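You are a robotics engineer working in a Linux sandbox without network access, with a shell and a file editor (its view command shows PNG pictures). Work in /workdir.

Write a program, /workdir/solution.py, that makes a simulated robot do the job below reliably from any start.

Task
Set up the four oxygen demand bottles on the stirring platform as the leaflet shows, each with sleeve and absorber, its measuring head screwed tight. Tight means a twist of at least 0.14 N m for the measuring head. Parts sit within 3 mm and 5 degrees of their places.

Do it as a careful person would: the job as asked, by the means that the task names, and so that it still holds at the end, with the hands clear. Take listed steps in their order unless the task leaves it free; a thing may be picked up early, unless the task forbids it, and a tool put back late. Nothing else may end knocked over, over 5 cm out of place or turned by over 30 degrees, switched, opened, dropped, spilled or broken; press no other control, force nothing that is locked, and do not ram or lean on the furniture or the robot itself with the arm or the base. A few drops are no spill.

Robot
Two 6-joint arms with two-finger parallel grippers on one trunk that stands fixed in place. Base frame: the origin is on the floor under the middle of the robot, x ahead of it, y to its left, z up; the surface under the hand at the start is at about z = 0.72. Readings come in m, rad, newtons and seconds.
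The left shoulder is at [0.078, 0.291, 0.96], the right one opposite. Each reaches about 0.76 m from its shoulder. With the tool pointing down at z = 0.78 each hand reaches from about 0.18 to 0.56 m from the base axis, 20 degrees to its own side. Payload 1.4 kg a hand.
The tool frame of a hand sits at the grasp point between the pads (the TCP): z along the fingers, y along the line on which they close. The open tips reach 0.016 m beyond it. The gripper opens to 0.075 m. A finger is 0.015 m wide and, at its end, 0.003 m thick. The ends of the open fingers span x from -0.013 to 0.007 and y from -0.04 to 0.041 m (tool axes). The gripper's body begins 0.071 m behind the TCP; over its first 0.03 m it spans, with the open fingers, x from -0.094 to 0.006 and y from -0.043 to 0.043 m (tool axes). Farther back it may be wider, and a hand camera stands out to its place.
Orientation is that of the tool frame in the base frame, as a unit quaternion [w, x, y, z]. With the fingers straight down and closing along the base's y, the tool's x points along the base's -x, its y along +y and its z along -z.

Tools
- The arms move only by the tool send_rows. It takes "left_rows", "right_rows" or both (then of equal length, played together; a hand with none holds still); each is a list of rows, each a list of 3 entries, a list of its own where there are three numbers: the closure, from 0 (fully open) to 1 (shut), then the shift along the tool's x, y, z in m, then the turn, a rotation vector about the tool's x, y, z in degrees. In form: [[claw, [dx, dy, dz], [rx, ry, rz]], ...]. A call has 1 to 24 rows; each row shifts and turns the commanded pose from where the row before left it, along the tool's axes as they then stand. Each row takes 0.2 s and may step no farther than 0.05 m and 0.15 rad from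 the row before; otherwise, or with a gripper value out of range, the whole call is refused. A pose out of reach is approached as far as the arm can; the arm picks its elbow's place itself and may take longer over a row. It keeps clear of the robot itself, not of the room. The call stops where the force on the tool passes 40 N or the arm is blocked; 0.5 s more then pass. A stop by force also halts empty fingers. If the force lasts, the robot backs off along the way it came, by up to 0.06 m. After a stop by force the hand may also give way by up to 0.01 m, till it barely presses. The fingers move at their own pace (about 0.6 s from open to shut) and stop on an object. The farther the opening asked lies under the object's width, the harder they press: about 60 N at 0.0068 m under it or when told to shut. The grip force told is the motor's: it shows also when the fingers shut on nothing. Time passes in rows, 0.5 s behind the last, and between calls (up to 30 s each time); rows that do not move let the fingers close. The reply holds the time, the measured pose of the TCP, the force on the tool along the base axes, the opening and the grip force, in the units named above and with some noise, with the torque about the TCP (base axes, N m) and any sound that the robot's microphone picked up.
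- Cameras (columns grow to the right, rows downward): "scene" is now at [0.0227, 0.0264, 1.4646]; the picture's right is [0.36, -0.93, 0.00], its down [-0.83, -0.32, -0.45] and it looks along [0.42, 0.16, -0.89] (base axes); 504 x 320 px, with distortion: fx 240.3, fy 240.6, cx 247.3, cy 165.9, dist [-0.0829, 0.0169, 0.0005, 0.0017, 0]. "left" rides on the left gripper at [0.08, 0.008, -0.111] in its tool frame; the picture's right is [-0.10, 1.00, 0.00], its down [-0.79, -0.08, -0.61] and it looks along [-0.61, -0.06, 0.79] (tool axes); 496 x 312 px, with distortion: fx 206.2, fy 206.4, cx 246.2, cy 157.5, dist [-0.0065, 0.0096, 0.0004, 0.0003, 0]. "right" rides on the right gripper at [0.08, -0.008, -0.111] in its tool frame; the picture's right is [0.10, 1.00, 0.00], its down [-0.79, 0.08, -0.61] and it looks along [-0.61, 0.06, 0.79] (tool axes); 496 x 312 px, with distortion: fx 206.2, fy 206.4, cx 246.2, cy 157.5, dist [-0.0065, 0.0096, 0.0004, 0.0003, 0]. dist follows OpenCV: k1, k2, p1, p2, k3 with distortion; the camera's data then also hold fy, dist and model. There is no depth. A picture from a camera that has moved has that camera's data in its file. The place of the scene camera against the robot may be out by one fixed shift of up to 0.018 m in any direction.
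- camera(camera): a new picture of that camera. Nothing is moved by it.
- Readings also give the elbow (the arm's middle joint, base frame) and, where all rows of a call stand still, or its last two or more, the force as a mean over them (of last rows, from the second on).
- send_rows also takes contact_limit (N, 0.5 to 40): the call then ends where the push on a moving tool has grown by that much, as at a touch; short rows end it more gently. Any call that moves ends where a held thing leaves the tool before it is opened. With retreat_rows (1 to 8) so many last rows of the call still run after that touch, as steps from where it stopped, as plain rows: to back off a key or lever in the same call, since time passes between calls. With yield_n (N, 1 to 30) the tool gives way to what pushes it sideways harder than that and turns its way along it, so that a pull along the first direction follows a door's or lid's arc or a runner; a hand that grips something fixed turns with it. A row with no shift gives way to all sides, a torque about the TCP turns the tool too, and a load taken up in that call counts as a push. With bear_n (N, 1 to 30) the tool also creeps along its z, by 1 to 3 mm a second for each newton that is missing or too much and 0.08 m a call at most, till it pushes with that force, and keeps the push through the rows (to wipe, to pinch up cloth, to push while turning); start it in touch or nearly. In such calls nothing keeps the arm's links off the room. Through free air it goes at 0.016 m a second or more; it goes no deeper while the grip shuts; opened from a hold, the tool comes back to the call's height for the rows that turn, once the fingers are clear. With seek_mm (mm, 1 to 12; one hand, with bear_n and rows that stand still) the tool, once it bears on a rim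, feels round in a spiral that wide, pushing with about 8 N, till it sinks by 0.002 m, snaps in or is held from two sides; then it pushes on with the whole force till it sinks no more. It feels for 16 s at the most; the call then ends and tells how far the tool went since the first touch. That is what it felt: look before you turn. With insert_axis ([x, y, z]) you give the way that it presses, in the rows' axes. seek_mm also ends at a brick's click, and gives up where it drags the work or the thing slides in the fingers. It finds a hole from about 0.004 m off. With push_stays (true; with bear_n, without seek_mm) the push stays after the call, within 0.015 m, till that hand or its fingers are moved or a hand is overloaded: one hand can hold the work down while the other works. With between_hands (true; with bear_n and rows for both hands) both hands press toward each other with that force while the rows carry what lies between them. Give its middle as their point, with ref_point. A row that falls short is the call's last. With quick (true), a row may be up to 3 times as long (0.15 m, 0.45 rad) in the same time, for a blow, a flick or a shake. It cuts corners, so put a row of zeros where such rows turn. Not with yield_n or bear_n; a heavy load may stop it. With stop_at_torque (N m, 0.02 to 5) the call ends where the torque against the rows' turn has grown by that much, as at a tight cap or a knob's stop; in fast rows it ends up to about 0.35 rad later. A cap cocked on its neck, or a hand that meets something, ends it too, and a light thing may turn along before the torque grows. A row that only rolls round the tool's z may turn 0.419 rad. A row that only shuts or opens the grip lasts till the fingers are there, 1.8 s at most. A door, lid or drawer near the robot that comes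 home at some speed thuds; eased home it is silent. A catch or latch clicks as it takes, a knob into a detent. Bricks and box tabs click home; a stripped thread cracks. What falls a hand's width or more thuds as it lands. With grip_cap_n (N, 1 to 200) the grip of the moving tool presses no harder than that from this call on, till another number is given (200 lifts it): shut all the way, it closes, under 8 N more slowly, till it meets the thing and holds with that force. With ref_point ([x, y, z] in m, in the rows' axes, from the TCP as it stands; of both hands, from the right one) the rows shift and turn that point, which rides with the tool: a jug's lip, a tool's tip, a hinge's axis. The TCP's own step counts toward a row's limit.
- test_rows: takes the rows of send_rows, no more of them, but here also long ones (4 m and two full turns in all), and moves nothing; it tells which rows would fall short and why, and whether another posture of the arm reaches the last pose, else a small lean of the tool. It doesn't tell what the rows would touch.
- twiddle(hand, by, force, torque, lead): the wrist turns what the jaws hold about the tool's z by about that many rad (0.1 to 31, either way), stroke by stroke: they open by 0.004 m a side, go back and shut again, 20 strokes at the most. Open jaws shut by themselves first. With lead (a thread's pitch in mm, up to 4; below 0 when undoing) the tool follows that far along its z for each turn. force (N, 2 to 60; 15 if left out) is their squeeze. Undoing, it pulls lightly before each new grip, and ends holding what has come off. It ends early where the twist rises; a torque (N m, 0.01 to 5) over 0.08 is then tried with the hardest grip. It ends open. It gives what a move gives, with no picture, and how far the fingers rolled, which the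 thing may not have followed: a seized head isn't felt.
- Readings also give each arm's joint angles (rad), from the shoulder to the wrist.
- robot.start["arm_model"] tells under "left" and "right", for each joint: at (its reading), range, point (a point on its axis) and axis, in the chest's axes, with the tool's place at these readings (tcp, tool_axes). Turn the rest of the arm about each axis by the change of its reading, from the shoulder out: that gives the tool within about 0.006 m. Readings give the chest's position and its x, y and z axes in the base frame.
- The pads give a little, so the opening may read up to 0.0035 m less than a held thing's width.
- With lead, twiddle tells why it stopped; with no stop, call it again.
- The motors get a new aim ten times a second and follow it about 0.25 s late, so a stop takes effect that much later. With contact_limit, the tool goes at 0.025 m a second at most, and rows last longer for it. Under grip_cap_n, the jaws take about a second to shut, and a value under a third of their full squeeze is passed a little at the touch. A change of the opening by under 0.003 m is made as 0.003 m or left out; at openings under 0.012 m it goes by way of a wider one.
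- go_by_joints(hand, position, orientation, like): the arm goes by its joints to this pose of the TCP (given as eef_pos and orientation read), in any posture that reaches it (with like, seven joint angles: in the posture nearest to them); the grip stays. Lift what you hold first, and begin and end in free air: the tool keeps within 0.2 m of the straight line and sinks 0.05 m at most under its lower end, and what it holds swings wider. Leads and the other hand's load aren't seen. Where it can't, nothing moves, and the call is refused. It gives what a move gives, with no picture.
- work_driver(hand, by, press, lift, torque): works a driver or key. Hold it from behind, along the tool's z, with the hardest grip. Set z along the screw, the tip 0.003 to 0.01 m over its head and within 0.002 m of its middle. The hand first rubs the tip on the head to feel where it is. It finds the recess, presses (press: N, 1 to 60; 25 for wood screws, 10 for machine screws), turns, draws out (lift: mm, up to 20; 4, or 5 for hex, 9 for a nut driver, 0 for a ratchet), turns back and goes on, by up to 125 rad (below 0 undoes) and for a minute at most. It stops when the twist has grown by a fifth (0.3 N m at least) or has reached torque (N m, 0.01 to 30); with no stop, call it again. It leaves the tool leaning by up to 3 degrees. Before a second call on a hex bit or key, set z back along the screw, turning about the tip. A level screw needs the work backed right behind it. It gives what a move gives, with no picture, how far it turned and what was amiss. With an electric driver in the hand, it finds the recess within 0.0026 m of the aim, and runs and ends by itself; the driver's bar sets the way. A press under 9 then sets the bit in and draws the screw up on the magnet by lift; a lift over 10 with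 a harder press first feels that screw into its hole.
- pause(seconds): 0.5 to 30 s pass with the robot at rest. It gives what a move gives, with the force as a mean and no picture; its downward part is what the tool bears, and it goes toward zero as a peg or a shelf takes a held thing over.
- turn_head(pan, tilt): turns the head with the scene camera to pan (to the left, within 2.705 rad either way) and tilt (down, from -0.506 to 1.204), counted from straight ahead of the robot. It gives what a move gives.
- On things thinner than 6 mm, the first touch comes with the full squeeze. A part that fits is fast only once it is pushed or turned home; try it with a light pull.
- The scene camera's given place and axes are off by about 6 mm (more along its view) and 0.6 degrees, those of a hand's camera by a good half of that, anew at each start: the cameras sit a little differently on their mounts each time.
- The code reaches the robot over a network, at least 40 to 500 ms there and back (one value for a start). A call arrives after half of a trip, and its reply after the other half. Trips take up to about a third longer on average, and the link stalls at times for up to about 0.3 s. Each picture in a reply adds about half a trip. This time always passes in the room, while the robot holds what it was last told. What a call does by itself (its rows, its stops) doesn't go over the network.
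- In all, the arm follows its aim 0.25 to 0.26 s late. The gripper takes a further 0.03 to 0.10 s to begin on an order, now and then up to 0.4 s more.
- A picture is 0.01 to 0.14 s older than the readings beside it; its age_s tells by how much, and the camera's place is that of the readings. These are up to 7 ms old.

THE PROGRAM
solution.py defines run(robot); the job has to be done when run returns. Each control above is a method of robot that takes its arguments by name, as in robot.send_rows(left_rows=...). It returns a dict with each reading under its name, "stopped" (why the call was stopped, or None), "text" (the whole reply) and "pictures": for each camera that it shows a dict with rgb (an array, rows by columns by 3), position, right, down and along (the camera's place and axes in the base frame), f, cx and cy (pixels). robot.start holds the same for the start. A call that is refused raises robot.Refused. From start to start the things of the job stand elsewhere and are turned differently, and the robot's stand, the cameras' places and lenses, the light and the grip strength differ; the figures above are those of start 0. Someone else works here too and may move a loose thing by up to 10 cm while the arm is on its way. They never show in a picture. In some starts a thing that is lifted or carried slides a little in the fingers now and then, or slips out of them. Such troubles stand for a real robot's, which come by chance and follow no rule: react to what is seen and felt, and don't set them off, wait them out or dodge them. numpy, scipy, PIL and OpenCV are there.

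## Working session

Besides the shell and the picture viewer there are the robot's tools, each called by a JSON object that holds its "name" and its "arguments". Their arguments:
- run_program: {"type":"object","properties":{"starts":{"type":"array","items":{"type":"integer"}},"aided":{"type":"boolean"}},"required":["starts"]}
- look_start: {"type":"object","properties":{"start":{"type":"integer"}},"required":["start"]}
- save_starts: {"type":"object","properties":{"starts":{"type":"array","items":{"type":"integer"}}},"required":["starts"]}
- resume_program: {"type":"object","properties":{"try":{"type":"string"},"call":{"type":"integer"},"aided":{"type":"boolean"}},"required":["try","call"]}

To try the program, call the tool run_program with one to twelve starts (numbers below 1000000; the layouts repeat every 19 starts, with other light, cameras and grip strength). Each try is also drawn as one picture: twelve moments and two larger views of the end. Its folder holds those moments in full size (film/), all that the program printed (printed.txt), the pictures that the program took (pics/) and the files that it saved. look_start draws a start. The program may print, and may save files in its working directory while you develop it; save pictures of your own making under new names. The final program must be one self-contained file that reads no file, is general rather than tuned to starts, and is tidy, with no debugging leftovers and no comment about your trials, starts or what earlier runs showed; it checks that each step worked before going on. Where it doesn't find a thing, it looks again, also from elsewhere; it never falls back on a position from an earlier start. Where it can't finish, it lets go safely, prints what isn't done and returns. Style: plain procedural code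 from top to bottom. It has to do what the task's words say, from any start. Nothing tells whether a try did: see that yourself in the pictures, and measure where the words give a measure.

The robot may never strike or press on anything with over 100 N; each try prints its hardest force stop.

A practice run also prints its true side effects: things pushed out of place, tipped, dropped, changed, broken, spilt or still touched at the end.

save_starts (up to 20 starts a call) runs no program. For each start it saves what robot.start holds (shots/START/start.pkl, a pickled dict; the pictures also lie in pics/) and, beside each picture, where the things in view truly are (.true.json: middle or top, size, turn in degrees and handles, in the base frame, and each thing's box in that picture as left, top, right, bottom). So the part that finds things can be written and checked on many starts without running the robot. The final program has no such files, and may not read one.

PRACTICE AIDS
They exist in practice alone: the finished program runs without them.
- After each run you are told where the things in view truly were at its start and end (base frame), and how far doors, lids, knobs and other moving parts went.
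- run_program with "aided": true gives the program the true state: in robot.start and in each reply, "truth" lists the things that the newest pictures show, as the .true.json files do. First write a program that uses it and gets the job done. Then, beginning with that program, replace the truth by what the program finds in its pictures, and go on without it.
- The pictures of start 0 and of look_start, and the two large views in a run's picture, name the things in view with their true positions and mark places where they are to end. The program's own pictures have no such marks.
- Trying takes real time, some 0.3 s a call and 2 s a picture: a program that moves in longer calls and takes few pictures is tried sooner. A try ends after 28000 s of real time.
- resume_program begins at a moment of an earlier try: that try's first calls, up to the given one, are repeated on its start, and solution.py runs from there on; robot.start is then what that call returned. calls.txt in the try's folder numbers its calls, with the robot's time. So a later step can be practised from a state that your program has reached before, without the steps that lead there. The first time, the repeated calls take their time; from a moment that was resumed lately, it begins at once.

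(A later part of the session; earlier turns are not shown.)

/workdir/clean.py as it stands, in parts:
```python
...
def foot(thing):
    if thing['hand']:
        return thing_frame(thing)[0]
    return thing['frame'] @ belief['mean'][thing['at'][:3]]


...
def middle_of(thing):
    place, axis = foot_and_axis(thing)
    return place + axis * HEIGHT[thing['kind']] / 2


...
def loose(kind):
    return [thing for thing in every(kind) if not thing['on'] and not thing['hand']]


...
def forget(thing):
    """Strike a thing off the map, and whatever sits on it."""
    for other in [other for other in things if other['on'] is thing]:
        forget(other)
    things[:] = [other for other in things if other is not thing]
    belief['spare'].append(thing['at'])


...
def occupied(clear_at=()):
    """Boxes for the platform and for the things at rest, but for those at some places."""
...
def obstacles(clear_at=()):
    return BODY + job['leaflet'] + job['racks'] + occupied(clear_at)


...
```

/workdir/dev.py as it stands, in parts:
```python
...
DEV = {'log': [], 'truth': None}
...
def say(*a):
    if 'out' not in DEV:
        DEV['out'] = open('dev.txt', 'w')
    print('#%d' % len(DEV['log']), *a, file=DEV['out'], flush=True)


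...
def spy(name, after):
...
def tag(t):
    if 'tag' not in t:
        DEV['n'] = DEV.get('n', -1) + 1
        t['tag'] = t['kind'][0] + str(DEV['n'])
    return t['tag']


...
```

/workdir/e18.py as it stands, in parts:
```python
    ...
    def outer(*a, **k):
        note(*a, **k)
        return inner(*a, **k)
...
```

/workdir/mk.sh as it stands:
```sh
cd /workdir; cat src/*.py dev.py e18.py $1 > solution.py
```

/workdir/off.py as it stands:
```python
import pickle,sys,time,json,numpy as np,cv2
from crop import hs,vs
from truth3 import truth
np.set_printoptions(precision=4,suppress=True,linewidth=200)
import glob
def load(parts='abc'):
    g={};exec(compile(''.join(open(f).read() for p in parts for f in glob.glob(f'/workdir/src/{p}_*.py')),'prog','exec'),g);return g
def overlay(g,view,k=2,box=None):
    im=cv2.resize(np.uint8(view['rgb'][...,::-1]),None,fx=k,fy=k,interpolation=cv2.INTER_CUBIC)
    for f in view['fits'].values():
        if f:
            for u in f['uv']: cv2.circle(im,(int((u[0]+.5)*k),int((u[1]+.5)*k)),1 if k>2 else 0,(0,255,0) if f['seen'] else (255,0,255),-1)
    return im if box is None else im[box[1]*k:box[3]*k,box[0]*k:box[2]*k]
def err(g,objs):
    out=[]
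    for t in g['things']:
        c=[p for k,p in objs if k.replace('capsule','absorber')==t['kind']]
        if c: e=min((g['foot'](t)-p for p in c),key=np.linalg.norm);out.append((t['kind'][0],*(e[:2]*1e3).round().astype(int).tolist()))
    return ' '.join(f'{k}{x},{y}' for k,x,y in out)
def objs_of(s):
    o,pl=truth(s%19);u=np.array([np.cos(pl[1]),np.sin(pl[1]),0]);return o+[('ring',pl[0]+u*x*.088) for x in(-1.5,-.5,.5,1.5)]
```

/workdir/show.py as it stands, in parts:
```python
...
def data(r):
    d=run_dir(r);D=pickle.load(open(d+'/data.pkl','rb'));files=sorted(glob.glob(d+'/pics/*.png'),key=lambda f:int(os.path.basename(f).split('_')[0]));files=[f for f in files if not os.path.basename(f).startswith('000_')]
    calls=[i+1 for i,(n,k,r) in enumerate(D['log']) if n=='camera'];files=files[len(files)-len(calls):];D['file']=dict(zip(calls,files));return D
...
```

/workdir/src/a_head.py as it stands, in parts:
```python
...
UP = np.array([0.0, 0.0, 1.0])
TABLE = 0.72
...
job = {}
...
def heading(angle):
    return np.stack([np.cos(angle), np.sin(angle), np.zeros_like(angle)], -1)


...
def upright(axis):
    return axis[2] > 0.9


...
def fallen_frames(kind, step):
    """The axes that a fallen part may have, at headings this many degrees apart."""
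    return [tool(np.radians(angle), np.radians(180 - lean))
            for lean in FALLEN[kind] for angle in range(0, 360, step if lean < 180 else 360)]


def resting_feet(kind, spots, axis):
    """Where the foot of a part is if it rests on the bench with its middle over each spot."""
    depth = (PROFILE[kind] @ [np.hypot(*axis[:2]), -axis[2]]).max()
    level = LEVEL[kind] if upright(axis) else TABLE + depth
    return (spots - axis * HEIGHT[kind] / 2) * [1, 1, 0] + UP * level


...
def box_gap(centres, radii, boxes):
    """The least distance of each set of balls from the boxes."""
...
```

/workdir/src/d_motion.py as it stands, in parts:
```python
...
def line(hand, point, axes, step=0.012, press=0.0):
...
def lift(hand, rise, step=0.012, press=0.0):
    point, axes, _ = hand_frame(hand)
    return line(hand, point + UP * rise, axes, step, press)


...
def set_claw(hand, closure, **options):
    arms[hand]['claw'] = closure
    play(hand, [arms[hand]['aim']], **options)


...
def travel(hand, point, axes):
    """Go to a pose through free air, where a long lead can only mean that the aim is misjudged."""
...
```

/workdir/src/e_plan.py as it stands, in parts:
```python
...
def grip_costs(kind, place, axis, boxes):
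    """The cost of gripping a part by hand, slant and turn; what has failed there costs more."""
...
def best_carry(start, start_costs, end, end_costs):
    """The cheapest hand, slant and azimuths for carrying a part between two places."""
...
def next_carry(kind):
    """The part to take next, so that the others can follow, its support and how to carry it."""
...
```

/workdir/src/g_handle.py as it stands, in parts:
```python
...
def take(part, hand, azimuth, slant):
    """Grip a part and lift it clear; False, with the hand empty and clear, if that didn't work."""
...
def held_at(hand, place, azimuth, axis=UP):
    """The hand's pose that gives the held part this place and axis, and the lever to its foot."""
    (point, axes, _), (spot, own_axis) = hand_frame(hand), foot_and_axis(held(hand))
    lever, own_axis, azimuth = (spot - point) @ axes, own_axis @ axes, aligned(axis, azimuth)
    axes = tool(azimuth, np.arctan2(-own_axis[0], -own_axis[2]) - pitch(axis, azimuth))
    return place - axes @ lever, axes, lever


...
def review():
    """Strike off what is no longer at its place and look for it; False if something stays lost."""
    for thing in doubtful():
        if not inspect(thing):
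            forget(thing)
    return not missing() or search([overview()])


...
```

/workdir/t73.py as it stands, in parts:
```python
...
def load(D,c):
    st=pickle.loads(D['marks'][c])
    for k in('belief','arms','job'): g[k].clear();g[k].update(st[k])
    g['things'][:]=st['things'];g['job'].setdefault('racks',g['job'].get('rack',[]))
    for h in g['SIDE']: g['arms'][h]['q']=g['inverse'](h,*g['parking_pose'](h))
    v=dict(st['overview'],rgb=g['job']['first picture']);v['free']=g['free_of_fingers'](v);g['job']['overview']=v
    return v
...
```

```bash
cd /workdir && cat > e26.py <<'EOF'


plain_fill = fill
DEV['most'] = 9


def awkward(part, rng):
    home = foot(part)
    boxes = obstacles([home])
    flat = job['leaflet'] + job['racks'] + occupied([home])
    here = grip_costs('sleeve', home, UP, boxes)
    bench = cv2.convexHull(np.float32(job['homes'][:, :2]))
    frames, spare = fallen_frames('sleeve', 5), None
    for _ in range(260):
        spot = home + heading(np.array(rng.uniform(0, 7))) * rng.uniform(0.03, 0.15)
        frame = frames[rng.integers(len(frames))]
        place = resting_feet('sleeve', spot, frame[:, 2])
        pts = (place + np.outer([0, .5, 1], frame[:, 2]) * 0.046) * [1, 1, 0] + UP * TABLE
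        if (spot[0] < 0.23 or box_gap(pts, 0.015, flat) < 0.004 or cv2.pointPolygonTest(bench, tuple(spot[:2]), True) < -0.02
                or np.isfinite(grip_costs('sleeve', place, frame[:, 2], boxes).min()) and spare):
            continue
        for h in (0.015, 0.035, 0.055):
            c = best_carry(home, here, place + UP * h, grip_costs('sleeve', place + UP * h, frame[:, 2], boxes))
            if np.isfinite(c['cost']):
                c['frame'] = frame
                if np.isinf(grip_costs('sleeve', place, frame[:, 2], boxes).min()):
                    return c
                spare = c
                break
    return spare


def fill(kind):
    if kind == 'absorber':
        raise SystemError('sleeves done')
    if kind == 'sleeve' and all(upright(t['frame'][:, 2]) for t in loose(kind)) and DEV.get('dropped', 0) < 4 and DEV.get('left') != len(loose(kind)):
        DEV['dropped'], DEV['left'] = DEV.get('dropped', 0) + 1, len(loose(kind))
        part = next_carry(kind)[0]
        c = awkward(part, np.random.default_rng(len(DEV['log'])))
        if c and take(part, c['hand'], c['take'], c['slant']):
            hand = c['hand']
            pose = held_at(hand, c['end'], c['give'], c['frame'][:, 2])[:2]
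            travel(hand, pose[0] + UP * 0.03, pose[1])
            line(hand, *pose)
            say('DROP', tag(part), middle_of(part), c['frame'][:, 2].round(2))
            forget(part)
            set_claw(hand, 0.3)
            lift(hand, 0.04)
            review()
            if not loose(kind):
                return
    say('TRUTH', [(np.round(x['centre'], 3).tolist(), x['tilt']) for x in DEV['truth'] or [] if x['name'] == 'rubber sleeve' and x['centre'][2] < .8])
    return plain_fill(kind)


spy('shift', lambda r, part: say('shifted', r))
spy('put_down', lambda r, *a: say('put_down', r))
EOF
sh mk.sh e26.py && time timeout 500 python3 sim.py 3 2>&1 | tail -8; grep -E "DROP|SHIFT|shifted|CARRY|fit " dev.txt | cut -c1-150 | tail -20
```

```text
    fill(kind)
    ~~~~^^^^^^
  File "/workdir/solution.py", line 2451, in fill
    raise SystemError('sleeves done')
SystemError: sleeves done

calls 481 cpu 55
4 4 0 0 {'thing': (0.007, 341), 'body': (0.026, 406), 'table': (0.022, 185), 'arm': (0.037, 105)} 608
#0 SHIFT a0 (('left', 0.0), array([-21.,  31.]), array([0.5302, 0.4683, 0.7398]), array([20., 31.]))
real	0m54.794s
user	0m52.414s
sys	0m2.807s
```

{"name": "run_program", "arguments": {"starts": [8550,8553,8555,8557,8563,8567,8568], "aided": true}}

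```text
start 8550: the program ran to its end; ended at 906 s after 514 calls; force stops 0; side effects: none; picture: runs/050_start8550/film.png
truly, at the start (base frame, m): stirring platform middle [0.564, 0.13, 0.741], turned -86.0 degrees; oxygen demand bottle middle [0.642, 0.443, 0.782], turned 9.0 degrees; rubber sleeve middle [0.463, 0.381, 0.743], turned -30.0 degrees; absorber capsule middle [0.38, 0.063, 0.752], turned -62.0 degrees; oxygen demand bottle middle [0.633, 0.611, 0.782], turned 112.0 degrees; rubber sleeve middle [0.517, 0.396, 0.743], turned -96.0 degrees; absorber capsule middle [0.399, 0.025, 0.752], turned -62.0 degrees; oxygen demand bottle middle [0.502, 0.515, 0.782], turned -10.0 degrees; rubber sleeve middle [0.608, 0.364, 0.743], turned -72.0 degrees; absorber capsule middle [0.419, -0.012, 0.752], turned -62.0 degrees; oxygen demand bottle middle [0.364, 0.434, 0.782], turned 98.0 degrees; rubber sleeve middle [0.487, -0.123, 0.743], turned 152.0 degrees; absorber capsule middle [0.438, -0.049, 0.752], turned -62.0 degrees; measuring head middle [0.31, -0.121, 0.747], turned 170.0 degrees; measuring head middle [0.362, -0.212, 0.747], turned -86.0 degrees; measuring head middle [0.757, -0.218, 0.747], turned 129.0 degrees
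truly, at the end (base frame, m): stirring platform middle [0.564, 0.13, 0.741], turned -86.0 degrees; oxygen demand bottle middle [0.572, -0.002, 0.81], turned -36.0 degrees; rubber sleeve middle [0.567, 0.086, 0.862], turned 92.0 degrees; absorber capsule middle [0.38, 0.063, 0.752], turned -62.0 degrees; oxygen demand bottle middle [0.555, 0.261, 0.81], turned 38.0 degrees; rubber sleeve middle [0.56, 0.173, 0.862], turned -123.0 degrees; absorber capsule middle [0.399, 0.025, 0.752], turned -62.0 degrees; oxygen demand bottle middle [0.56, 0.174, 0.81], turned -82.0 degrees; rubber sleeve middle [0.554, 0.26, 0.862], turned -26.0 degrees; absorber capsule middle [0.419, -0.012, 0.752], turned -62.0 degrees; oxygen demand bottle middle [0.568, 0.086, 0.81], turned 20.0 degrees; absorber capsule middle [0.438, -0.049, 0.752], turned -62.0 degrees; measuring head middle [0.31, -0.121, 0.747], turned 170.0 degrees; measuring head middle [0.757, -0.218, 0.747], turned 129.0 degrees; sleeve holder middle [0.368, 0.25, 0.731], turned -90.0 degrees; absorber holder middle [0.409, 0.007, 0.731], turned -62.0 degrees
search ['sleeve'] 216; search ['sleeve'] 300; search ['sleeve'] 392; ile "solution.py", line 2339, in dev_main
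    real_run(robot)
    ~~~~~~~~^^^^^^^
  File "solution.py", line 2256, in run
    follow_leaflet()
    ~~~~~~~~~~~~~~^^
  File "solution.py", line 2229, in follow_leaflet
    fill(kind)
    ~~~~^^^^^^
  File "solution.py", line 2451, in fill
    raise SystemError('sleeves done')
SystemError: sleeves done

calls 514 cpu 59

start 8553: the program ran to its end; ended at 781 s after 486 calls; force stops 0; side effects: none; picture: runs/050_start8553/film.png
truly, at the start (base frame, m): stirring platform middle [0.521, 0.054, 0.741], turned -91.0 degrees; oxygen demand bottle middle [0.694, 0.385, 0.782], turned -129.0 degrees; rubber sleeve middle [0.363, 0.016, 0.743], turned -117.0 degrees; absorber capsule middle [0.4, -0.059, 0.752], turned -109.0 degrees; oxygen demand bottle middle [0.476, 0.333, 0.782], turned 84.0 degrees; rubber sleeve middle [0.545, 0.458, 0.743], turned -144.0 degrees; absorber capsule middle [0.386, -0.099, 0.752], turned -109.0 degrees; oxygen demand bottle middle [0.46, 0.432, 0.782], turned 119.0 degrees; rubber sleeve middle [0.422, 0.01, 0.743], turned 90.0 degrees; absorber capsule middle [0.372, -0.138, 0.752], turned -109.0 degrees; oxygen demand bottle middle [0.66, 0.127, 0.782], turned 75.0 degrees; rubber sleeve middle [0.298, -0.102, 0.743], turned 77.0 degrees; absorber capsule middle [0.359, -0.178, 0.752], turned -109.0 degrees; measuring head middle [0.396, -0.297, 0.747], turned 153.0 degrees; measuring head middle [0.542, -0.209, 0.747], turned 75.0 degrees; measuring head middle [0.716, -0.278, 0.747], turned 68.0 degrees
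truly, at the end (base frame, m): stirring platform middle [0.521, 0.054, 0.741], turned -91.0 degrees; oxygen demand bottle middle [0.52, 0.01, 0.81], turned 174.0 degrees; rubber sleeve middle [0.521, 0.098, 0.862], turned -97.0 degrees; absorber capsule middle [0.399, -0.059, 0.752], turned -100.0 degrees; oxygen demand bottle middle [0.524, 0.185, 0.81], turned 25.0 degrees; rubber sleeve middle [0.523, 0.185, 0.862], turned -68.0 degrees; absorber capsule middle [0.385, -0.098, 0.752], turned -113.0 degrees; oxygen demand bottle middle [0.522, 0.099, 0.81], turned 60.0 degrees; rubber sleeve middle [0.516, -0.077, 0.862], turned 109.0 degrees; absorber capsule middle [0.372, -0.139, 0.752], turned -108.0 degrees; oxygen demand bottle middle [0.517, -0.077, 0.81], turned 53.0 degrees; rubber sleeve middle [0.519, 0.011, 0.862], turned 106.0 degrees; absorber capsule middle [0.359, -0.179, 0.752], turned -108.0 degrees; measuring head middle [0.396, -0.297, 0.747], turned 153.0 degrees; measuring head middle [0.542, -0.209, 0.747], turned 75.0 degrees; measuring head middle [0.716, -0.278, 0.747], turned 68.0 degrees
recover s11 243; search ['sleeve'] 248; ile "solution.py", line 2339, in dev_main
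    real_run(robot)
    ~~~~~~~~^^^^^^^
  File "solution.py", line 2256, in run
    follow_leaflet()
    ~~~~~~~~~~~~~~^^
  File "solution.py", line 2229, in follow_leaflet
    fill(kind)
    ~~~~^^^^^^
  File "solution.py", line 2451, in fill
    raise SystemError('sleeves done')
SystemError: sleeves done

calls 486 cpu 41

start 8555: the program ran to its end; ended at 1199 s after 579 calls; force stops 0; side effects: none; picture: runs/050_start8555/film.png
truly, at the start (base frame, m): stirring platform middle [0.479, 0.191, 0.741], turned -87.0 degrees; oxygen demand bottle middle [0.487, 0.58, 0.782], turned 144.0 degrees; rubber sleeve middle [0.651, 0.465, 0.743], turned 38.0 degrees; absorber capsule middle [0.349, 0.148, 0.752], turned -93.0 degrees; oxygen demand bottle middle [0.676, 0.536, 0.782], turned 180.0 degrees; rubber sleeve middle [0.423, 0.418, 0.743], turned -146.0 degrees; absorber capsule middle [0.347, 0.106, 0.752], turned -93.0 degrees; oxygen demand bottle middle [0.286, 0.634, 0.782], turned 74.0 degrees; rubber sleeve middle [0.295, 0.201, 0.743], turned 4.0 degrees; absorber capsule middle [0.345, 0.065, 0.752], turned -93.0 degrees; oxygen demand bottle middle [0.488, 0.474, 0.782], turned -177.0 degrees; rubber sleeve middle [0.586, 0.33, 0.743], turned -26.0 degrees; absorber capsule middle [0.343, 0.023, 0.752], turned -93.0 degrees; measuring head middle [0.316, -0.092, 0.747], turned 95.0 degrees; measuring head middle [0.559, -0.067, 0.747], turned -125.0 degrees; measuring head middle [0.46, -0.109, 0.747], turned -142.0 degrees
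truly, at the end (base frame, m): stirring platform middle [0.479, 0.191, 0.741], turned -87.0 degrees; oxygen demand bottle middle [0.477, 0.235, 0.81], turned 63.0 degrees; rubber sleeve middle [0.473, 0.322, 0.862], turned -22.0 degrees; absorber capsule middle [0.349, 0.148, 0.752], turned -93.0 degrees; oxygen demand bottle middle [0.474, 0.322, 0.81], turned 115.0 degrees; rubber sleeve middle [0.477, 0.236, 0.862], turned -140.0 degrees; absorber capsule middle [0.347, 0.106, 0.752], turned -93.0 degrees; oxygen demand bottle middle [0.487, 0.059, 0.81], turned -10.0 degrees; rubber sleeve middle [0.482, 0.146, 0.862], turned 30.0 degrees; absorber capsule middle [0.345, 0.065, 0.752], turned -93.0 degrees; oxygen demand bottle middle [0.482, 0.147, 0.81], turned 103.0 degrees; rubber sleeve middle [0.486, 0.059, 0.862], turned -27.0 degrees; absorber capsule middle [0.343, 0.023, 0.752], turned -93.0 degrees; measuring head middle [0.316, -0.092, 0.747], turned 95.0 degrees; measuring head middle [0.559, -0.067, 0.747], turned -125.0 degrees; measuring head middle [0.46, -0.109, 0.747], turned -142.0 degrees
search ['sleeve'] 212; recover s11 286; search ['sleeve'] 297; search ['sleeve'] 387; search ['sleeve'] 487; ile "solution.py", line 2339, in dev_main
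    real_run(robot)
    ~~~~~~~~^^^^^^^
  File "solution.py", line 2256, in run
    follow_leaflet()
    ~~~~~~~~~~~~~~^^
  File "solution.py", line 2229, in follow_leaflet
    fill(kind)
    ~~~~^^^^^^
  File "solution.py", line 2451, in fill
    raise SystemError('sleeves done')
SystemError: sleeves done

calls 579 cpu 78

start 8557: the program ran to its end; ended at 789 s after 444 calls; force stops 0; side effects: none; picture: runs/050_start8557/film.png
truly, at the start (base frame, m): stirring platform middle [0.478, 0.165, 0.741], turned -90.0 degrees; oxygen demand bottle middle [0.517, 0.519, 0.782], turned 162.0 degrees; rubber sleeve middle [0.389, 0.467, 0.743], turned 131.0 degrees; absorber capsule middle [0.257, 0.128, 0.752], turned -83.0 degrees; oxygen demand bottle middle [0.525, 0.692, 0.782], turned -132.0 degrees; rubber sleeve middle [0.58, 0.196, 0.743], turned -173.0 degrees; absorber capsule middle [0.262, 0.087, 0.752], turned -83.0 degrees; oxygen demand bottle middle [0.269, 0.493, 0.782], turned 21.0 degrees; rubber sleeve middle [0.379, 0.079, 0.743], turned 120.0 degrees; absorber capsule middle [0.267, 0.045, 0.752], turned -83.0 degrees; oxygen demand bottle middle [0.642, 0.457, 0.782], turned -34.0 degrees; rubber sleeve middle [0.366, -0.087, 0.743], turned 109.0 degrees; absorber capsule middle [0.272, 0.003, 0.752], turned -83.0 degrees; measuring head middle [0.577, -0.148, 0.747], turned 73.0 degrees; measuring head middle [0.481, -0.104, 0.747], turned 151.0 degrees; measuring head middle [0.46, -0.205, 0.747], turned 46.0 degrees
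truly, at the end (base frame, m): stirring platform middle [0.478, 0.165, 0.741], turned -90.0 degrees; oxygen demand bottle middle [0.479, 0.121, 0.81], turned 81.0 degrees; rubber sleeve middle [0.478, 0.032, 0.862], turned 72.0 degrees; absorber capsule middle [0.257, 0.13, 0.752], turned -84.0 degrees; oxygen demand bottle middle [0.479, 0.21, 0.81], turned 136.0 degrees; rubber sleeve middle [0.479, 0.12, 0.862], turned -121.0 degrees; absorber capsule middle [0.261, 0.088, 0.752], turned -84.0 degrees; oxygen demand bottle middle [0.479, 0.033, 0.81], turned -79.0 degrees; rubber sleeve middle [0.48, 0.209, 0.862], turned 134.0 degrees; absorber capsule middle [0.265, 0.046, 0.752], turned -84.0 degrees; oxygen demand bottle middle [0.479, 0.297, 0.81], turned -97.0 degrees; rubber sleeve middle [0.479, 0.297, 0.862], turned -16.0 degrees; absorber capsule middle [0.27, 0.004, 0.752], turned -84.0 degrees; measuring head middle [0.481, -0.104, 0.747], turned 151.0 degrees; measuring head middle [0.297, -0.224, 0.747], turned -32.0 degrees; sleeve holder middle [0.318, 0.3, 0.731], turned -90.0 degrees
search ['sleeve'] 199; search ['sleeve'] 374; ile "solution.py", line 2339, in dev_main
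    real_run(robot)
    ~~~~~~~~^^^^^^^
  File "solution.py", line 2256, in run
    follow_leaflet()
    ~~~~~~~~~~~~~~^^
  File "solution.py", line 2229, in follow_leaflet
    fill(kind)
    ~~~~^^^^^^
  File "solution.py", line 2451, in fill
    raise SystemError('sleeves done')
SystemError: sleeves done

calls 444 cpu 58

start 8563: the program ran to its end; ended at 1221 s after 606 calls; force stops 0; side effects: none; picture: runs/050_start8563/film.png
truly, at the start (base frame, m): stirring platform middle [0.39, 0.172, 0.741], turned -95.0 degrees; oxygen demand bottle middle [0.452, 0.609, 0.782], turned 159.0 degrees; rubber sleeve middle [0.266, 0.215, 0.743], turned -77.0 degrees; absorber capsule middle [0.272, 0.143, 0.752], turned -106.0 degrees; oxygen demand bottle middle [0.429, 0.456, 0.782], turned 60.0 degrees; rubber sleeve middle [0.547, 0.41, 0.743], turned 13.0 degrees; absorber capsule middle [0.26, 0.103, 0.752], turned -106.0 degrees; oxygen demand bottle middle [0.327, 0.562, 0.782], turned -116.0 degrees; rubber sleeve middle [0.202, 0.286, 0.743], turned 100.0 degrees; absorber capsule middle [0.249, 0.062, 0.752], turned -106.0 degrees; oxygen demand bottle middle [0.636, 0.506, 0.782], turned 165.0 degrees; rubber sleeve middle [0.51, 0.111, 0.743], turned 133.0 degrees; absorber capsule middle [0.237, 0.022, 0.752], turned -106.0 degrees; measuring head middle [0.28, -0.098, 0.747], turned 95.0 degrees; measuring head middle [0.521, 0.033, 0.747], turned -83.0 degrees; measuring head middle [0.481, -0.075, 0.747], turned -62.0 degrees
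truly, at the end (base frame, m): stirring platform middle [0.39, 0.172, 0.741], turned -95.0 degrees; oxygen demand bottle middle [0.402, 0.305, 0.81], turned 168.0 degrees; rubber sleeve middle [0.401, 0.305, 0.862], turned -4.0 degrees; absorber capsule middle [0.272, 0.143, 0.752], turned -106.0 degrees; oxygen demand bottle middle [0.378, 0.041, 0.81], turned -2.0 degrees; rubber sleeve middle [0.387, 0.129, 0.862], turned 104.0 degrees; absorber capsule middle [0.26, 0.103, 0.752], turned -106.0 degrees; oxygen demand bottle middle [0.395, 0.216, 0.81], turned 145.0 degrees; rubber sleeve middle [0.394, 0.216, 0.862], turned 138.0 degrees; absorber capsule middle [0.249, 0.062, 0.752], turned -106.0 degrees; oxygen demand bottle middle [0.387, 0.128, 0.81], turned 109.0 degrees; rubber sleeve middle [0.377, 0.041, 0.862], turned 164.0 degrees; absorber capsule middle [0.237, 0.022, 0.752], turned -106.0 degrees; measuring head middle [0.28, -0.098, 0.747], turned 95.0 degrees; measuring head middle [0.521, 0.033, 0.747], turned -83.0 degrees; measuring head middle [0.563, -0.196, 0.747], turned 7.0 degrees
search ['sleeve'] 216; recover s11 299; search ['sleeve'] 304; search ['sleeve'] 501; ile "solution.py", line 2339, in dev_main
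    real_run(robot)
    ~~~~~~~~^^^^^^^
  File "solution.py", line 2256, in run
    follow_leaflet()
    ~~~~~~~~~~~~~~^^
  File "solution.py", line 2229, in follow_leaflet
    fill(kind)
    ~~~~^^^^^^
  File "solution.py", line 2451, in fill
    raise SystemError('sleeves done')
SystemError: sleeves done

calls 606 cpu 81

start 8567: the program ran to its end; ended at 1022 s after 567 calls; force stops 0; side effects: bod absorber0 is still touched; picture: runs/050_start8567/film.png
truly, at the start (base frame, m): stirring platform middle [0.426, 0.115, 0.741], turned -89.0 degrees; oxygen demand bottle middle [0.359, 0.423, 0.782], turned 116.0 degrees; rubber sleeve middle [0.347, 0.338, 0.743], turned -25.0 degrees; absorber capsule middle [0.267, 0.109, 0.752], turned -87.0 degrees; oxygen demand bottle middle [0.239, 0.451, 0.782], turned 58.0 degrees; rubber sleeve middle [0.206, 0.071, 0.743], turned -18.0 degrees; absorber capsule middle [0.269, 0.067, 0.752], turned -87.0 degrees; oxygen demand bottle middle [0.435, 0.62, 0.782], turned 88.0 degrees; rubber sleeve middle [0.335, -0.165, 0.743], turned -49.0 degrees; absorber capsule middle [0.271, 0.025, 0.752], turned -87.0 degrees; oxygen demand bottle middle [0.5, 0.403, 0.782], turned -61.0 degrees; rubber sleeve middle [0.334, 0.169, 0.743], turned -82.0 degrees; absorber capsule middle [0.273, -0.017, 0.752], turned -87.0 degrees; measuring head middle [0.522, -0.123, 0.747], turned -62.0 degrees; measuring head middle [0.411, -0.143, 0.747], turned 154.0 degrees; measuring head middle [0.381, -0.273, 0.747], turned 8.0 degrees
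truly, at the end (base frame, m): stirring platform middle [0.426, 0.115, 0.741], turned -89.0 degrees; oxygen demand bottle middle [0.428, -0.017, 0.81], turned 51.0 degrees; rubber sleeve middle [0.426, 0.158, 0.862], turned -29.0 degrees; oxygen demand bottle middle [0.426, 0.248, 0.81], turned 34.0 degrees; absorber capsule middle [0.269, 0.076, 0.752], turned -102.0 degrees; oxygen demand bottle middle [0.427, 0.072, 0.81], turned -8.0 degrees; absorber capsule middle [0.268, 0.034, 0.752], turned -84.0 degrees; oxygen demand bottle middle [0.427, 0.159, 0.81], turned -119.0 degrees; rubber sleeve middle [0.426, 0.248, 0.862], turned 149.0 degrees; absorber capsule middle [0.266, -0.008, 0.752], turned -90.0 degrees; measuring head middle [0.411, -0.143, 0.747], turned 154.0 degrees; measuring head middle [0.385, -0.272, 0.747], turned 7.0 degrees; measuring head middle [0.228, -0.098, 0.747], turned -92.0 degrees; sleeve holder middle [0.268, 0.25, 0.731], turned -90.0 degrees; absorber holder middle [0.268, 0.055, 0.731], turned -91.0 degrees; oxygen demand leaflet middle [0.663, 0.205, 0.853], turned -88.0 degrees
search ['sleeve'] 218; search ['sleeve'] 304; search ['sleeve'] 390; search ['sleeve'] 494; ile "solution.py", line 2339, in dev_main
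    real_run(robot)
    ~~~~~~~~^^^^^^^
  File "solution.py", line 2256, in run
    follow_leaflet()
    ~~~~~~~~~~~~~~^^
  File "solution.py", line 2229, in follow_leaflet
    fill(kind)
    ~~~~^^^^^^
  File "solution.py", line 2451, in fill
    raise SystemError('sleeves done')
SystemError: sleeves done

calls 567 cpu 60

start 8568: the program ran to its end; ended at 1062 s after 569 calls; force stops 0; side effects: none; picture: runs/050_start8568/film.png
truly, at the start (base frame, m): stirring platform middle [0.488, 0.252, 0.741], turned 125.0 degrees; rubber sleeve middle [0.238, 0.345, 0.743], turned 73.0 degrees; absorber capsule middle [0.34, 0.024, 0.752], turned -20.0 degrees; oxygen demand bottle middle [0.301, 0.419, 0.782], turned 47.0 degrees; rubber sleeve middle [0.227, 0.282, 0.743], turned 121.0 degrees; absorber capsule middle [0.38, 0.009, 0.752], turned -20.0 degrees; rubber sleeve middle [0.447, 0.08, 0.743], turned -117.0 degrees; absorber capsule middle [0.419, -0.006, 0.752], turned -20.0 degrees; oxygen demand bottle middle [0.126, 0.521, 0.782], turned 74.0 degrees; rubber sleeve middle [0.194, 0.17, 0.743], turned 106.0 degrees; absorber capsule middle [0.459, -0.02, 0.752], turned -20.0 degrees; measuring head middle [0.524, -0.122, 0.747], turned -95.0 degrees; measuring head middle [0.629, -0.144, 0.747], turned 23.0 degrees; measuring head middle [0.698, 0.003, 0.747], turned 96.0 degrees; measuring head middle [0.787, -0.111, 0.747], turned 117.0 degrees; sleeve holder middle [0.243, 0.217, 0.731], turned -41.0 degrees
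truly, at the end (base frame, m): stirring platform middle [0.488, 0.252, 0.741], turned 125.0 degrees; oxygen demand bottle middle [0.413, 0.362, 0.81], turned -123.0 degrees; rubber sleeve middle [0.413, 0.361, 0.862], turned -117.0 degrees; absorber capsule middle [0.34, 0.024, 0.752], turned -20.0 degrees; oxygen demand bottle middle [0.464, 0.288, 0.81], turned -29.0 degrees; rubber sleeve middle [0.512, 0.215, 0.862], turned 0.0 degrees; absorber capsule middle [0.38, 0.009, 0.752], turned -20.0 degrees; oxygen demand bottle middle [0.512, 0.216, 0.81], turned 26.0 degrees; rubber sleeve middle [0.563, 0.143, 0.862], turned -106.0 degrees; absorber capsule middle [0.419, -0.006, 0.752], turned -20.0 degrees; oxygen demand bottle middle [0.564, 0.143, 0.81], turned 38.0 degrees; rubber sleeve middle [0.464, 0.289, 0.862], turned -157.0 degrees; absorber capsule middle [0.459, -0.02, 0.752], turned -20.0 degrees; measuring head middle [0.524, -0.122, 0.747], turned -95.0 degrees; measuring head middle [0.629, -0.144, 0.747], turned 23.0 degrees; measuring head middle [0.698, 0.003, 0.747], turned 96.0 degrees
search ['sleeve'] 234; search ['sleeve'] 403; search ['sleeve'] 504; ile "solution.py", line 2339, in dev_main
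    real_run(robot)
    ~~~~~~~~^^^^^^^
  File "solution.py", line 2256, in run
    follow_leaflet()
    ~~~~~~~~~~~~~~^^
  File "solution.py", line 2229, in follow_leaflet
    fill(kind)
    ~~~~^^^^^^
  File "solution.py", line 2451, in fill
    raise SystemError('sleeves done')
SystemError: sleeves done

calls 569 cpu 78
```

```bash
cd /workdir && cat src/*.py > solution.py; for s in 8550 8553 8555 8557 8563 8567 8568; do echo == $s; grep -E "DROP|SHIFT|shifted|CARRY s|RECOVER|put_down|>>|FAILED|False" runs/050_start$s/dev.txt | sed 's/array//g; s/  */ /g' | cut -c1-120; done
```

```text
== 8550
#209 DROP s8 [ 0.4015 -0.169 0.788 ] [-0.76 0.63 0.17]
#245 CARRY s20 [ 0.439 -0.1665 0.7285] b13 right [80. 19. 38.] 2.3
#295 DROP s9 [0.4228 0.2689 0.7677] [-0.26 0.95 0.17]
#327 CARRY s21 [0.4486 0.2499 0.7286] b12 left [84. 1. 1.] 2.3
#386 DROP s10 [0.4684 0.3131 0.7662] [-0.26 -0.95 0.17]
#419 CARRY s11 [0.5163 0.3994 0.7201] b15 left [ 28. 12. -14.] 0.1
#462 CARRY s22 [0.4579 0.3439 0.7285] b14 left [-44. 6. 100.] 3.7
== 8553
#223 >> ['stopped in row 6 (left hand): the held thing left the tool; the commanded pose is now the measured one']
#224 take False s9 open 0.0006 0.0
#224 CARRY s11 [0.5474 0.4638 0.7202] b13 left [ 40. 19. -39.] 0.1
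#240 TRAVEL FAILED left [ 0.5207 -0.0759 0.9371] [0.418 0.0112 0.8369]
#242 TRAVEL FAILED left [0.549 0.4643 0.8156] [0.4817 0.4424 0.7725]
#243 TRAVEL FAILED left [0.549 0.4643 0.8156] [0.4759 0.4399 0.7612]
#243 put_down False
#243 RECOVER s11
#288 CARRY s20 [0.4252 0.0143 0.7199] b13 right [28. 17. 26.] 0.8
#323 CARRY s8 [ 0.299 -0.099 0.72 ] b15 left [ 32. -59. -32.] 0.1
#379 CARRY s10 [0.3633 0.0196 0.7202] b12 left [ 28. -43. -23.] 0.1
#422 CARRY s21 [0.4614 0.4186 0.7272] b14 left [ 80. 16. -13.] 2.7
== 8555
#207 DROP s9 [0.3986 0.3653 0.769 ] [-0.17 0.97 0.17]
#240 CARRY s10 [0.5959 0.3377 0.7197] b14 left [ 28. -28. -28.] 0.3
#278 CARRY s11 [0.6599 0.4734 0.72 ] b12 left [ 36. 16. -19.] 0.1
#286 close_in False left s11 [0.3, 0.6, 49.1]
#286 take False s11 open 0.0528 0.0
#286 RECOVER s11
#293 inspect False s11
#325 CARRY s8 [0.305 0.2061 0.7201] b12 left [ 16. -45. -19.] 0.3
#369 SHIFT s20 (('left', 0.0), ([ 8., 23.]), ([0.5002, 0.5361, 0.74 ]), ([93., 23.]))
#384 shifted True
#414 CARRY s22 [0.5286 0.5373 0.729 ] b13 left [-36. 27. 96.] 4.0
#460 SHIFT s21 (('left', 0.0), ([15., 51.]), ([0.494, 0.57 , 0.738]), ([40., 51.]))
#483 shifted True
#518 CARRY s23 [0.4822 0.5572 0.7282] None left [120. 31. 43.] 3.5
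#544 put_down True
#544 CARRY s23 [0.3361 0.5543 0.7296] b15 left [60. 43. -4.] 1.2
== 8557
#193 DROP s8 [ 0.3202 -0.0216 0.7678] [-0.17 0.97 0.17]
#228 CARRY s9 [0.3895 0.4683 0.7203] b14 left [ 28. 27. -33.] 0.1
#280 CARRY s10 [0.5798 0.194 0.7197] b12 left [ 24. -76. -23.] 1.0
#315 CARRY s11 [0.3769 0.0779 0.7199] b13 left [ 32. -27. -12.] 0.2
#355 SHIFT s20 (('right', 0.0), ([123., 29.]), ([ 0.3567, -0.0585, 0.7399]), ([47., 29.]))
#370 shifted True
#403 CARRY s21 [ 0.3301 -0.062 0.7283] b15 left [ 80. -29. -33.] 2.6
== 8563
#209 DROP s9 [0.3078 0.2438 0.7652] [0.17 0.97 0.17]
#244 CARRY s10 [0.5072 0.1159 0.7197] b13 left [ 20. -70. -39.] 0.4
#283 CARRY s11 [0.5444 0.4153 0.7197] b14 left [ 28. 13. -27.] 0.1
#298 >> ['stopped in row 2 (left hand): the held thing left the tool; the commanded pose is now the measured one']
#299 TRAVEL FAILED left [0.3794 0.1349 0.9366] [0.5347 0.4131 0.8223]
#299 RECOVER s11
#331 CARRY s21 [0.5422 0.4036 0.7283] b14 left [84. 4. 13.] 4.0
#396 CARRY s8 [0.198 0.2906 0.7203] b15 left [-20. 20. 59.] 2.6
#473 SHIFT s20 (('left', 0.0), ([-31., 23.]), ([0.5336, 0.4736, 0.74 ]), ([-68., 23.]))
#497 shifted True
#532 CARRY s22 [0.5118 0.4663 0.7289] None left [120. 20. 41.] 3.5
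#561 put_down True
#561 CARRY s22 [0.3042 0.515 0.7292] b12 left [ 52. 41. -23.] 1.5
== 8567
#208 >> ['heard: thud']
#211 DROP s9 [0.3286 0.0241 0.7644] [-0.34 0.93 0.17]
#247 CARRY s20 [0.2079 0.0719 0.72 ] b13 right [ 48. 148. 37.] 2.6
#299 DROP s8 [ 0.3659 -0.1859 0.7883] [ 0.85 -0.49 0.17]
#333 CARRY s21 [ 0.3563 -0.1518 0.7282] b12 right [76. 19. 13.] 3.1
#385 DROP s10 [0.3403 0.2453 0.7682] [-0.17 0.97 0.17]
#417 CARRY s11 [0.3478 0.3408 0.7201] b15 left [ 24. -16. -21.] 0.2
#462 SHIFT s22 (('left', 0.0), ([ 4., 20.]), ([0.4995, 0.4316, 0.74 ]), ([81., 20.]))
#490 shifted True
#522 CARRY s23 [0.5104 0.4535 0.7287] b14 left [-40. 19. 88.] 3.3
== 8568
#228 DROP s8 [0.3174 0.3478 0.7667] [-0.57 0.81 0.17]
#261 CARRY s9 [0.4468 0.0808 0.7197] b19 left [ 28. -30. -17.] 0.1
#306 CARRY s20 [0.3134 0.2912 0.7286] None left [-88. -2. 24.] 5.0
#340 put_down True
#340 CARRY s20 [0.3008 0.4502 0.729 ] b12 left [ 56. 32. -18.] 1.4
#397 DROP s10 [0.3138 0.3493 0.7661] [-0.34 0.93 0.17]
#430 CARRY s14 [0.1925 0.17 0.7202] b11 left [-20. -4. 94.] 3.0
#479 SHIFT s21 (('left', 0.0), ([16., 27.]), ([0.2864, 0.5778, 0.7399]), ([-38., 27.]))
#500 shifted True
#531 CARRY s22 [0.2751 0.5554 0.7282] b13 left [ 64. 50. -30.] 2.0
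```

```bash
cd /workdir && python3 - <<'EOF'
import pickle,numpy as np
d=pickle.load(open('/workdir/runs/050_start8567/data.pkl','rb'));log=d['log'];last={}
for i,(n,k,r) in enumerate(log):
    for x in r.get('truth') or []:
        if 'holder' in x['name'] or x['name']=='measuring head' and abs(x['centre'][1]+.273)<.02:
            c=np.round(x['centre'][:2],3).tolist()
            if last.get(x['name'])!=c: print(i+1,x['name'],c,x['yaw']);last[x['name']]=c
for i in range(len(log)-8,len(log)):
    n,k,r=log[i]
    if 'time_s' in r: print(i+1,n,r['left_eef_pos'],r['left_elbow'],r['right_eef_pos'],r['right_elbow'],r['left_ft_force'],r['right_ft_force'])
print([ (i+1) for i,x in enumerate(log) if 'leant' in x[2]['text']])
EOF
tail -22 runs/050_start8567/dev.txt | cut -c1-150
```

```text
1 measuring head [0.381, -0.273] 8.0
339 measuring head [0.385, -0.272] 7.0
561 send_rows [0.4287, 0.2491, 0.9074] [0.227, 0.34, 1.1759] [0.3675, 0.1636, 0.9559] [0.1379, -0.185, 1.196] [-3.2, -0.3, 1.5] [-1.8, -2.6, -0.7]
562 send_rows [0.4297, 0.2491, 0.892] [0.2329, 0.342, 1.172] [0.3675, 0.1636, 0.956] [0.1379, -0.185, 1.196] [-0.3, 0.5, 1.5] [-1.5, -2.5, -0.2]
563 send_rows [0.4305, 0.2491, 0.8918] [0.2329, 0.342, 1.172] [0.3675, 0.1637, 0.956] [0.1379, -0.185, 1.196] [3.8, 1.4, 0.2] [-0.9, -3.0, 0.5]
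564 send_rows [0.4291, 0.2487, 0.8915] [0.2329, 0.342, 1.172] [0.3675, 0.1637, 0.956] [0.1379, -0.185, 1.196] [0.8, -0.2, 0.1] [-1.2, -2.6, 0.5]
565 send_rows [0.4274, 0.2475, 0.9349] [0.2188, 0.3381, 1.1822] [0.3675, 0.1638, 0.9561] [0.1379, -0.185, 1.196] [-4.4, -1.3, -1.6] [-1.4, -1.8, 0.0]
[]
#522 look right ok r0 r1 s11 b14 b15
#522 fit sleeve 0.93 [0.488 0.449 0.733] [-0.97 -0.2   0.17]
#522 TRUTH [([0.488, 0.447, 0.733], 81)]
#522 CARRY s23 [0.5104 0.4535 0.7287] b14 left [-40.  19.  88.] 3.3
#530 look left ok s23
#533 look left ok s23
#534 close_in True left s23 [-0.2, -0.3, -0.1]
#536 take True s23 open 0.0182 4.4
#546 look left ok r0 r1 r2 s11 b12 b14 b15 a17 A19 s23*
#547 look right ok s11 b14 b15 s23*
#551 look left ok r0 r1 r2 s11 b12 b14 b15 a17 A19! s23*
#552 look right ok s11 b14 b15 s23*
#552 line_up True s23 err [-0.8, 0.2, -1.0] in hand [-3.8, 0.0, -43.4] [0.  0.7] open 0.0182 TRUE [-3.0, -1.0] dz -1.0 tilt 1
#559 look left ok r0 r1 r2 s11 b12 b14 b15 a17 A19 s23*
#560 look right ok s11 b14 b15 s23*
#560 line_up True s23 err [0.7, 0.3, -0.9] in hand [-3.9, 0.1, -43.3] [0.  0.8] open 0.0182 TRUE [-2.0, -1.0] dz -1.1 tilt 1
#561 lower True [-0.3, -0.2, 0.5]
#562 lower True [0.2, -0.8, 1.7]
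#562 let_go 0.0232 30.3
#566 look left ok r0 r1 r2 s11 b12 b14 b15 a17 A19! s23
#567 look right ok s11 b14 b15 s23
#567 seated True s23 [1.3, 0.4, -0.0] [0. 0.] TRUE 0.839 0
```

View /workdir/runs/050_start8567/film.png

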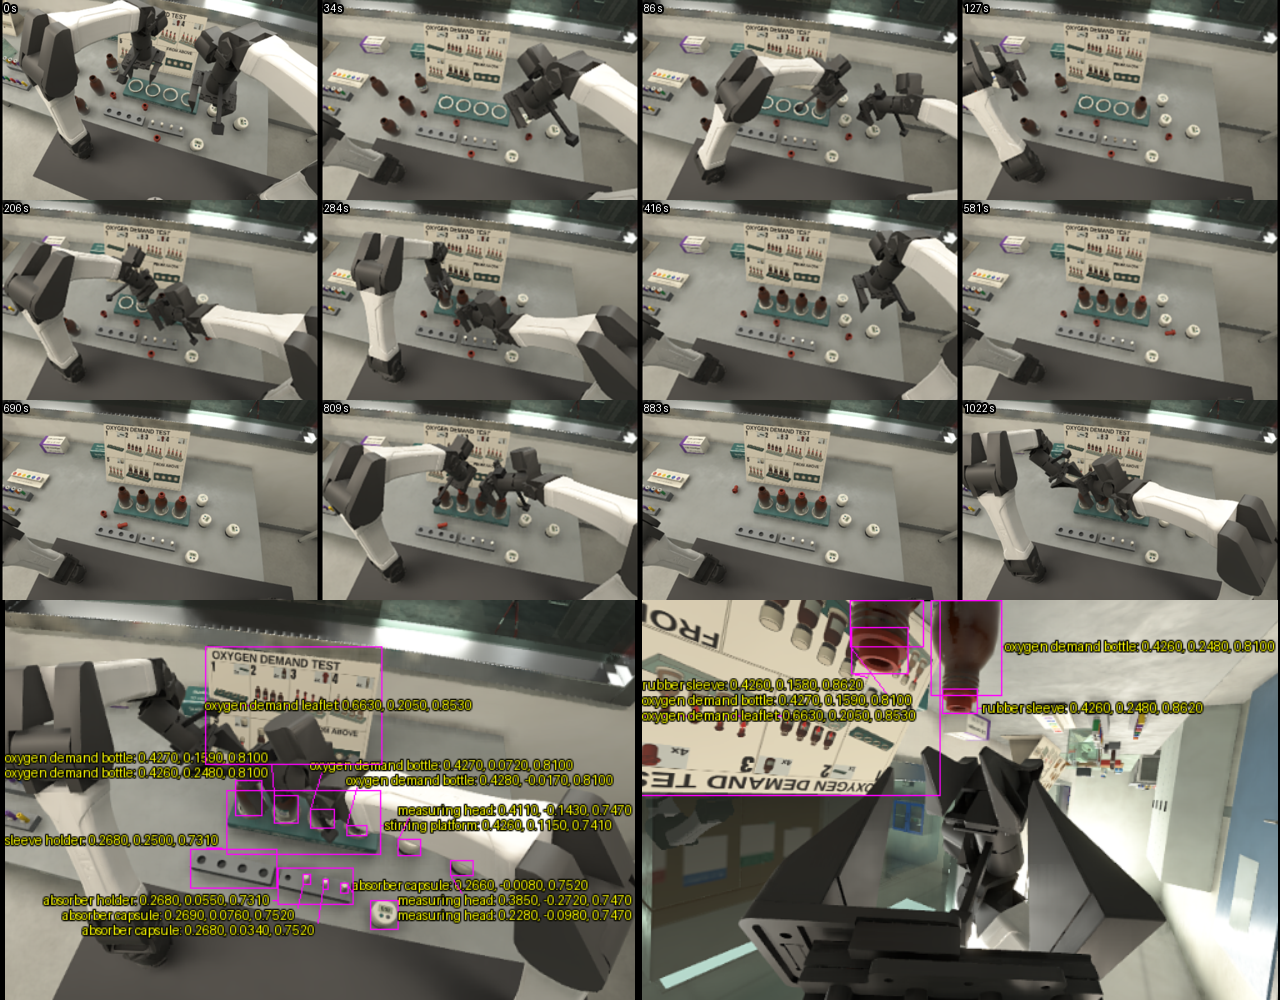

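```bash
cd /workdir && awk '{k=substr($1,2)+0; if (k>180 && k<222) print}' runs/050_start8567/dev.txt | cut -c1-170; python3 - <<'EOF'
import pickle,numpy as np
d=pickle.load(open('/workdir/runs/050_start8567/data.pkl','rb'));log=d['log'];last=None
for i,(n,k,r) in enumerate(log):
    if n=='camera':
        A=[np.round(x['centre'],3).tolist() for x in r.get('truth') or [] if 'capsule' in x['name']]
        if A and A[0]!=last and (A[0][1]>.085 or A[0][2]!=.752 or len(A)==3 and k['camera']=='scene'): print(i+1,k,A);last=A[0]
for i in range(196,213):
    n,k,r=log[i]
    if 'time_s' in r: print(i+1,n,round(r['time_s'],1),r['left_eef_pos'],r['left_opening'],r['left_ft_force'],r['right_eef_pos'],r['right_opening'],r['right_ft_force'])
EOF
```

```text
#181 look left ok r0 r1 r2 s11 b12 b14* b15
#182 look right ok r0 r1 r2 s10 s11 b12 b14* b15
#182 line_up True b14 err [-0.1, 0.5, -0.1] in hand [-2.0, 0.3, -71.7] [0.4 0.5] open 0.0551 TRUE  dz -0.7 tilt 1
#183 lower True [0.5, -0.6, 3.0]
#184 lower True [-0.2, -0.9, 2.4]
#184 let_go 0.0551 52.0
#188 look left ok r0 r1 r2 s11 b12 b14 b15
#189 look right ok r0 r1 r2 s10 s11 b12 b14 b15
#189 seated True b14 [-1.6, -0.4, 0.0] [0. 0.] TRUE 0.748 0
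#196 look left ok h4 h6! s8 s9 s11 a16 a17
#203 look left ok h4 h6 s9 a16
#206 close_in True left s9 [-0.0, -0.1, -1.4]
#208 >> ['heard: thud']
#208 take True s9 open 0.0213 0.0
#211 DROP s9 [0.3286 0.0241 0.7644] [-0.34  0.93  0.17]
#218 look scene ok r0 r1 r2 r3 h4 h5 h6 h7 s8 s10 s11 b12 b13 b14 b15 a16! a17! a18! a19!
#220 look left ok r0 r1 s11 b14 b15
2 {'camera': 'left'} [[0.267, 0.109, 0.752], [0.269, 0.067, 0.752], [0.271, 0.025, 0.752], [0.273, -0.017, 0.752]]
218 {'camera': 'scene'} [[0.269, 0.076, 0.752], [0.268, 0.034, 0.752], [0.266, -0.008, 0.752]]
197 send_rows 312.0 [0.2061, 0.073, 0.7625] 0.0509 [-1.4, -0.1, 0.5] [0.1028, -0.5377, 1.0284] 0.0749 [1.1, -1.5, -0.4]
198 send_rows 313.0 [0.2066, 0.0723, 0.7619] 0.0509 [1.4, -0.3, -0.6] [0.1028, -0.5377, 1.0285] 0.0749 [-0.3, -1.8, 0.6]
199 send_rows 314.0 [0.2067, 0.0725, 0.7611] 0.0509 [1.0, -0.5, -1.3] [0.1028, -0.5377, 1.0285] 0.0749 [0.7, -0.7, 0.2]
200 send_rows 315.0 [0.2102, 0.0699, 0.7652] 0.0509 [1.6, -1.7, -0.7] [0.1028, -0.5377, 1.0285] 0.0749 [1.0, -1.0, -0.1]
201 send_rows 316.0 [0.2093, 0.0712, 0.7646] 0.0509 [1.1, -1.7, 0.7] [0.1026, -0.5376, 1.0284] 0.0749 [1.4, -1.8, -0.2]
202 send_rows 317.1 [0.2079, 0.0728, 0.7648] 0.0509 [-0.5, 0.2, 0.8] [0.1026, -0.5376, 1.0284] 0.0749 [0.0, -1.2, 0.4]
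204 send_rows 318.4 [0.2079, 0.073, 0.7643] 0.0509 [0.0, -0.5, 0.8] [0.1026, -0.5376, 1.0284] 0.0749 [0.9, -0.6, 0.5]
205 send_rows 319.4 [0.2073, 0.0729, 0.7641] 0.0509 [-1.3, -0.1, 0.6] [0.1026, -0.5375, 1.0284] 0.0749 [1.0, -1.4, 0.9]
206 send_rows 320.4 [0.2086, 0.0716, 0.7631] 0.0509 [-0.5, -0.9, 0.5] [0.1026, -0.5375, 1.0284] 0.0749 [0.8, -1.8, 0.5]
207 send_rows 326.5 [0.2075, 0.0711, 0.7647] 0.0353 [0.3, 0.8, 3.6] [0.1025, -0.5375, 1.0285] 0.0749 [0.1, -2.3, -0.2]
208 send_rows 329.2 [0.2094, 0.0713, 0.8091] 0.0213 [-1.6, 0.9, 0.8] [0.1024, -0.5375, 1.0286] 0.0749 [0.9, -2.0, -0.2]
209 send_rows 334.6 [0.3193, 0.0412, 0.8249] 0.0008 [-0.5, -0.3, 3.0] [0.1024, -0.5374, 1.0286] 0.0749 [1.1, -1.6, -0.5]
210 send_rows 335.9 [0.3194, 0.0408, 0.7921] 0.0008 [0.1, 0.5, 1.8] [0.1024, -0.5374, 1.0286] 0.0749 [0.9, -0.7, -0.4]
211 send_rows 337.3 [0.3196, 0.0417, 0.7601] 0.0008 [0.4, -0.2, 2.0] [0.1023, -0.5374, 1.0286] 0.0749 [1.2, -1.6, 0.0]
212 send_rows 338.5 [0.3195, 0.0417, 0.7602] 0.0528 [0.2, -0.2, 1.9] [0.1023, -0.5374, 1.0287] 0.0749 [0.6, -1.4, 0.1]
213 send_rows 340.1 [0.32, 0.0407, 0.7985] 0.0528 [-0.1, -0.2, -4.2] [0.1023, -0.5374, 1.0287] 0.0749 [1.7, -1.1, -0.1]
```

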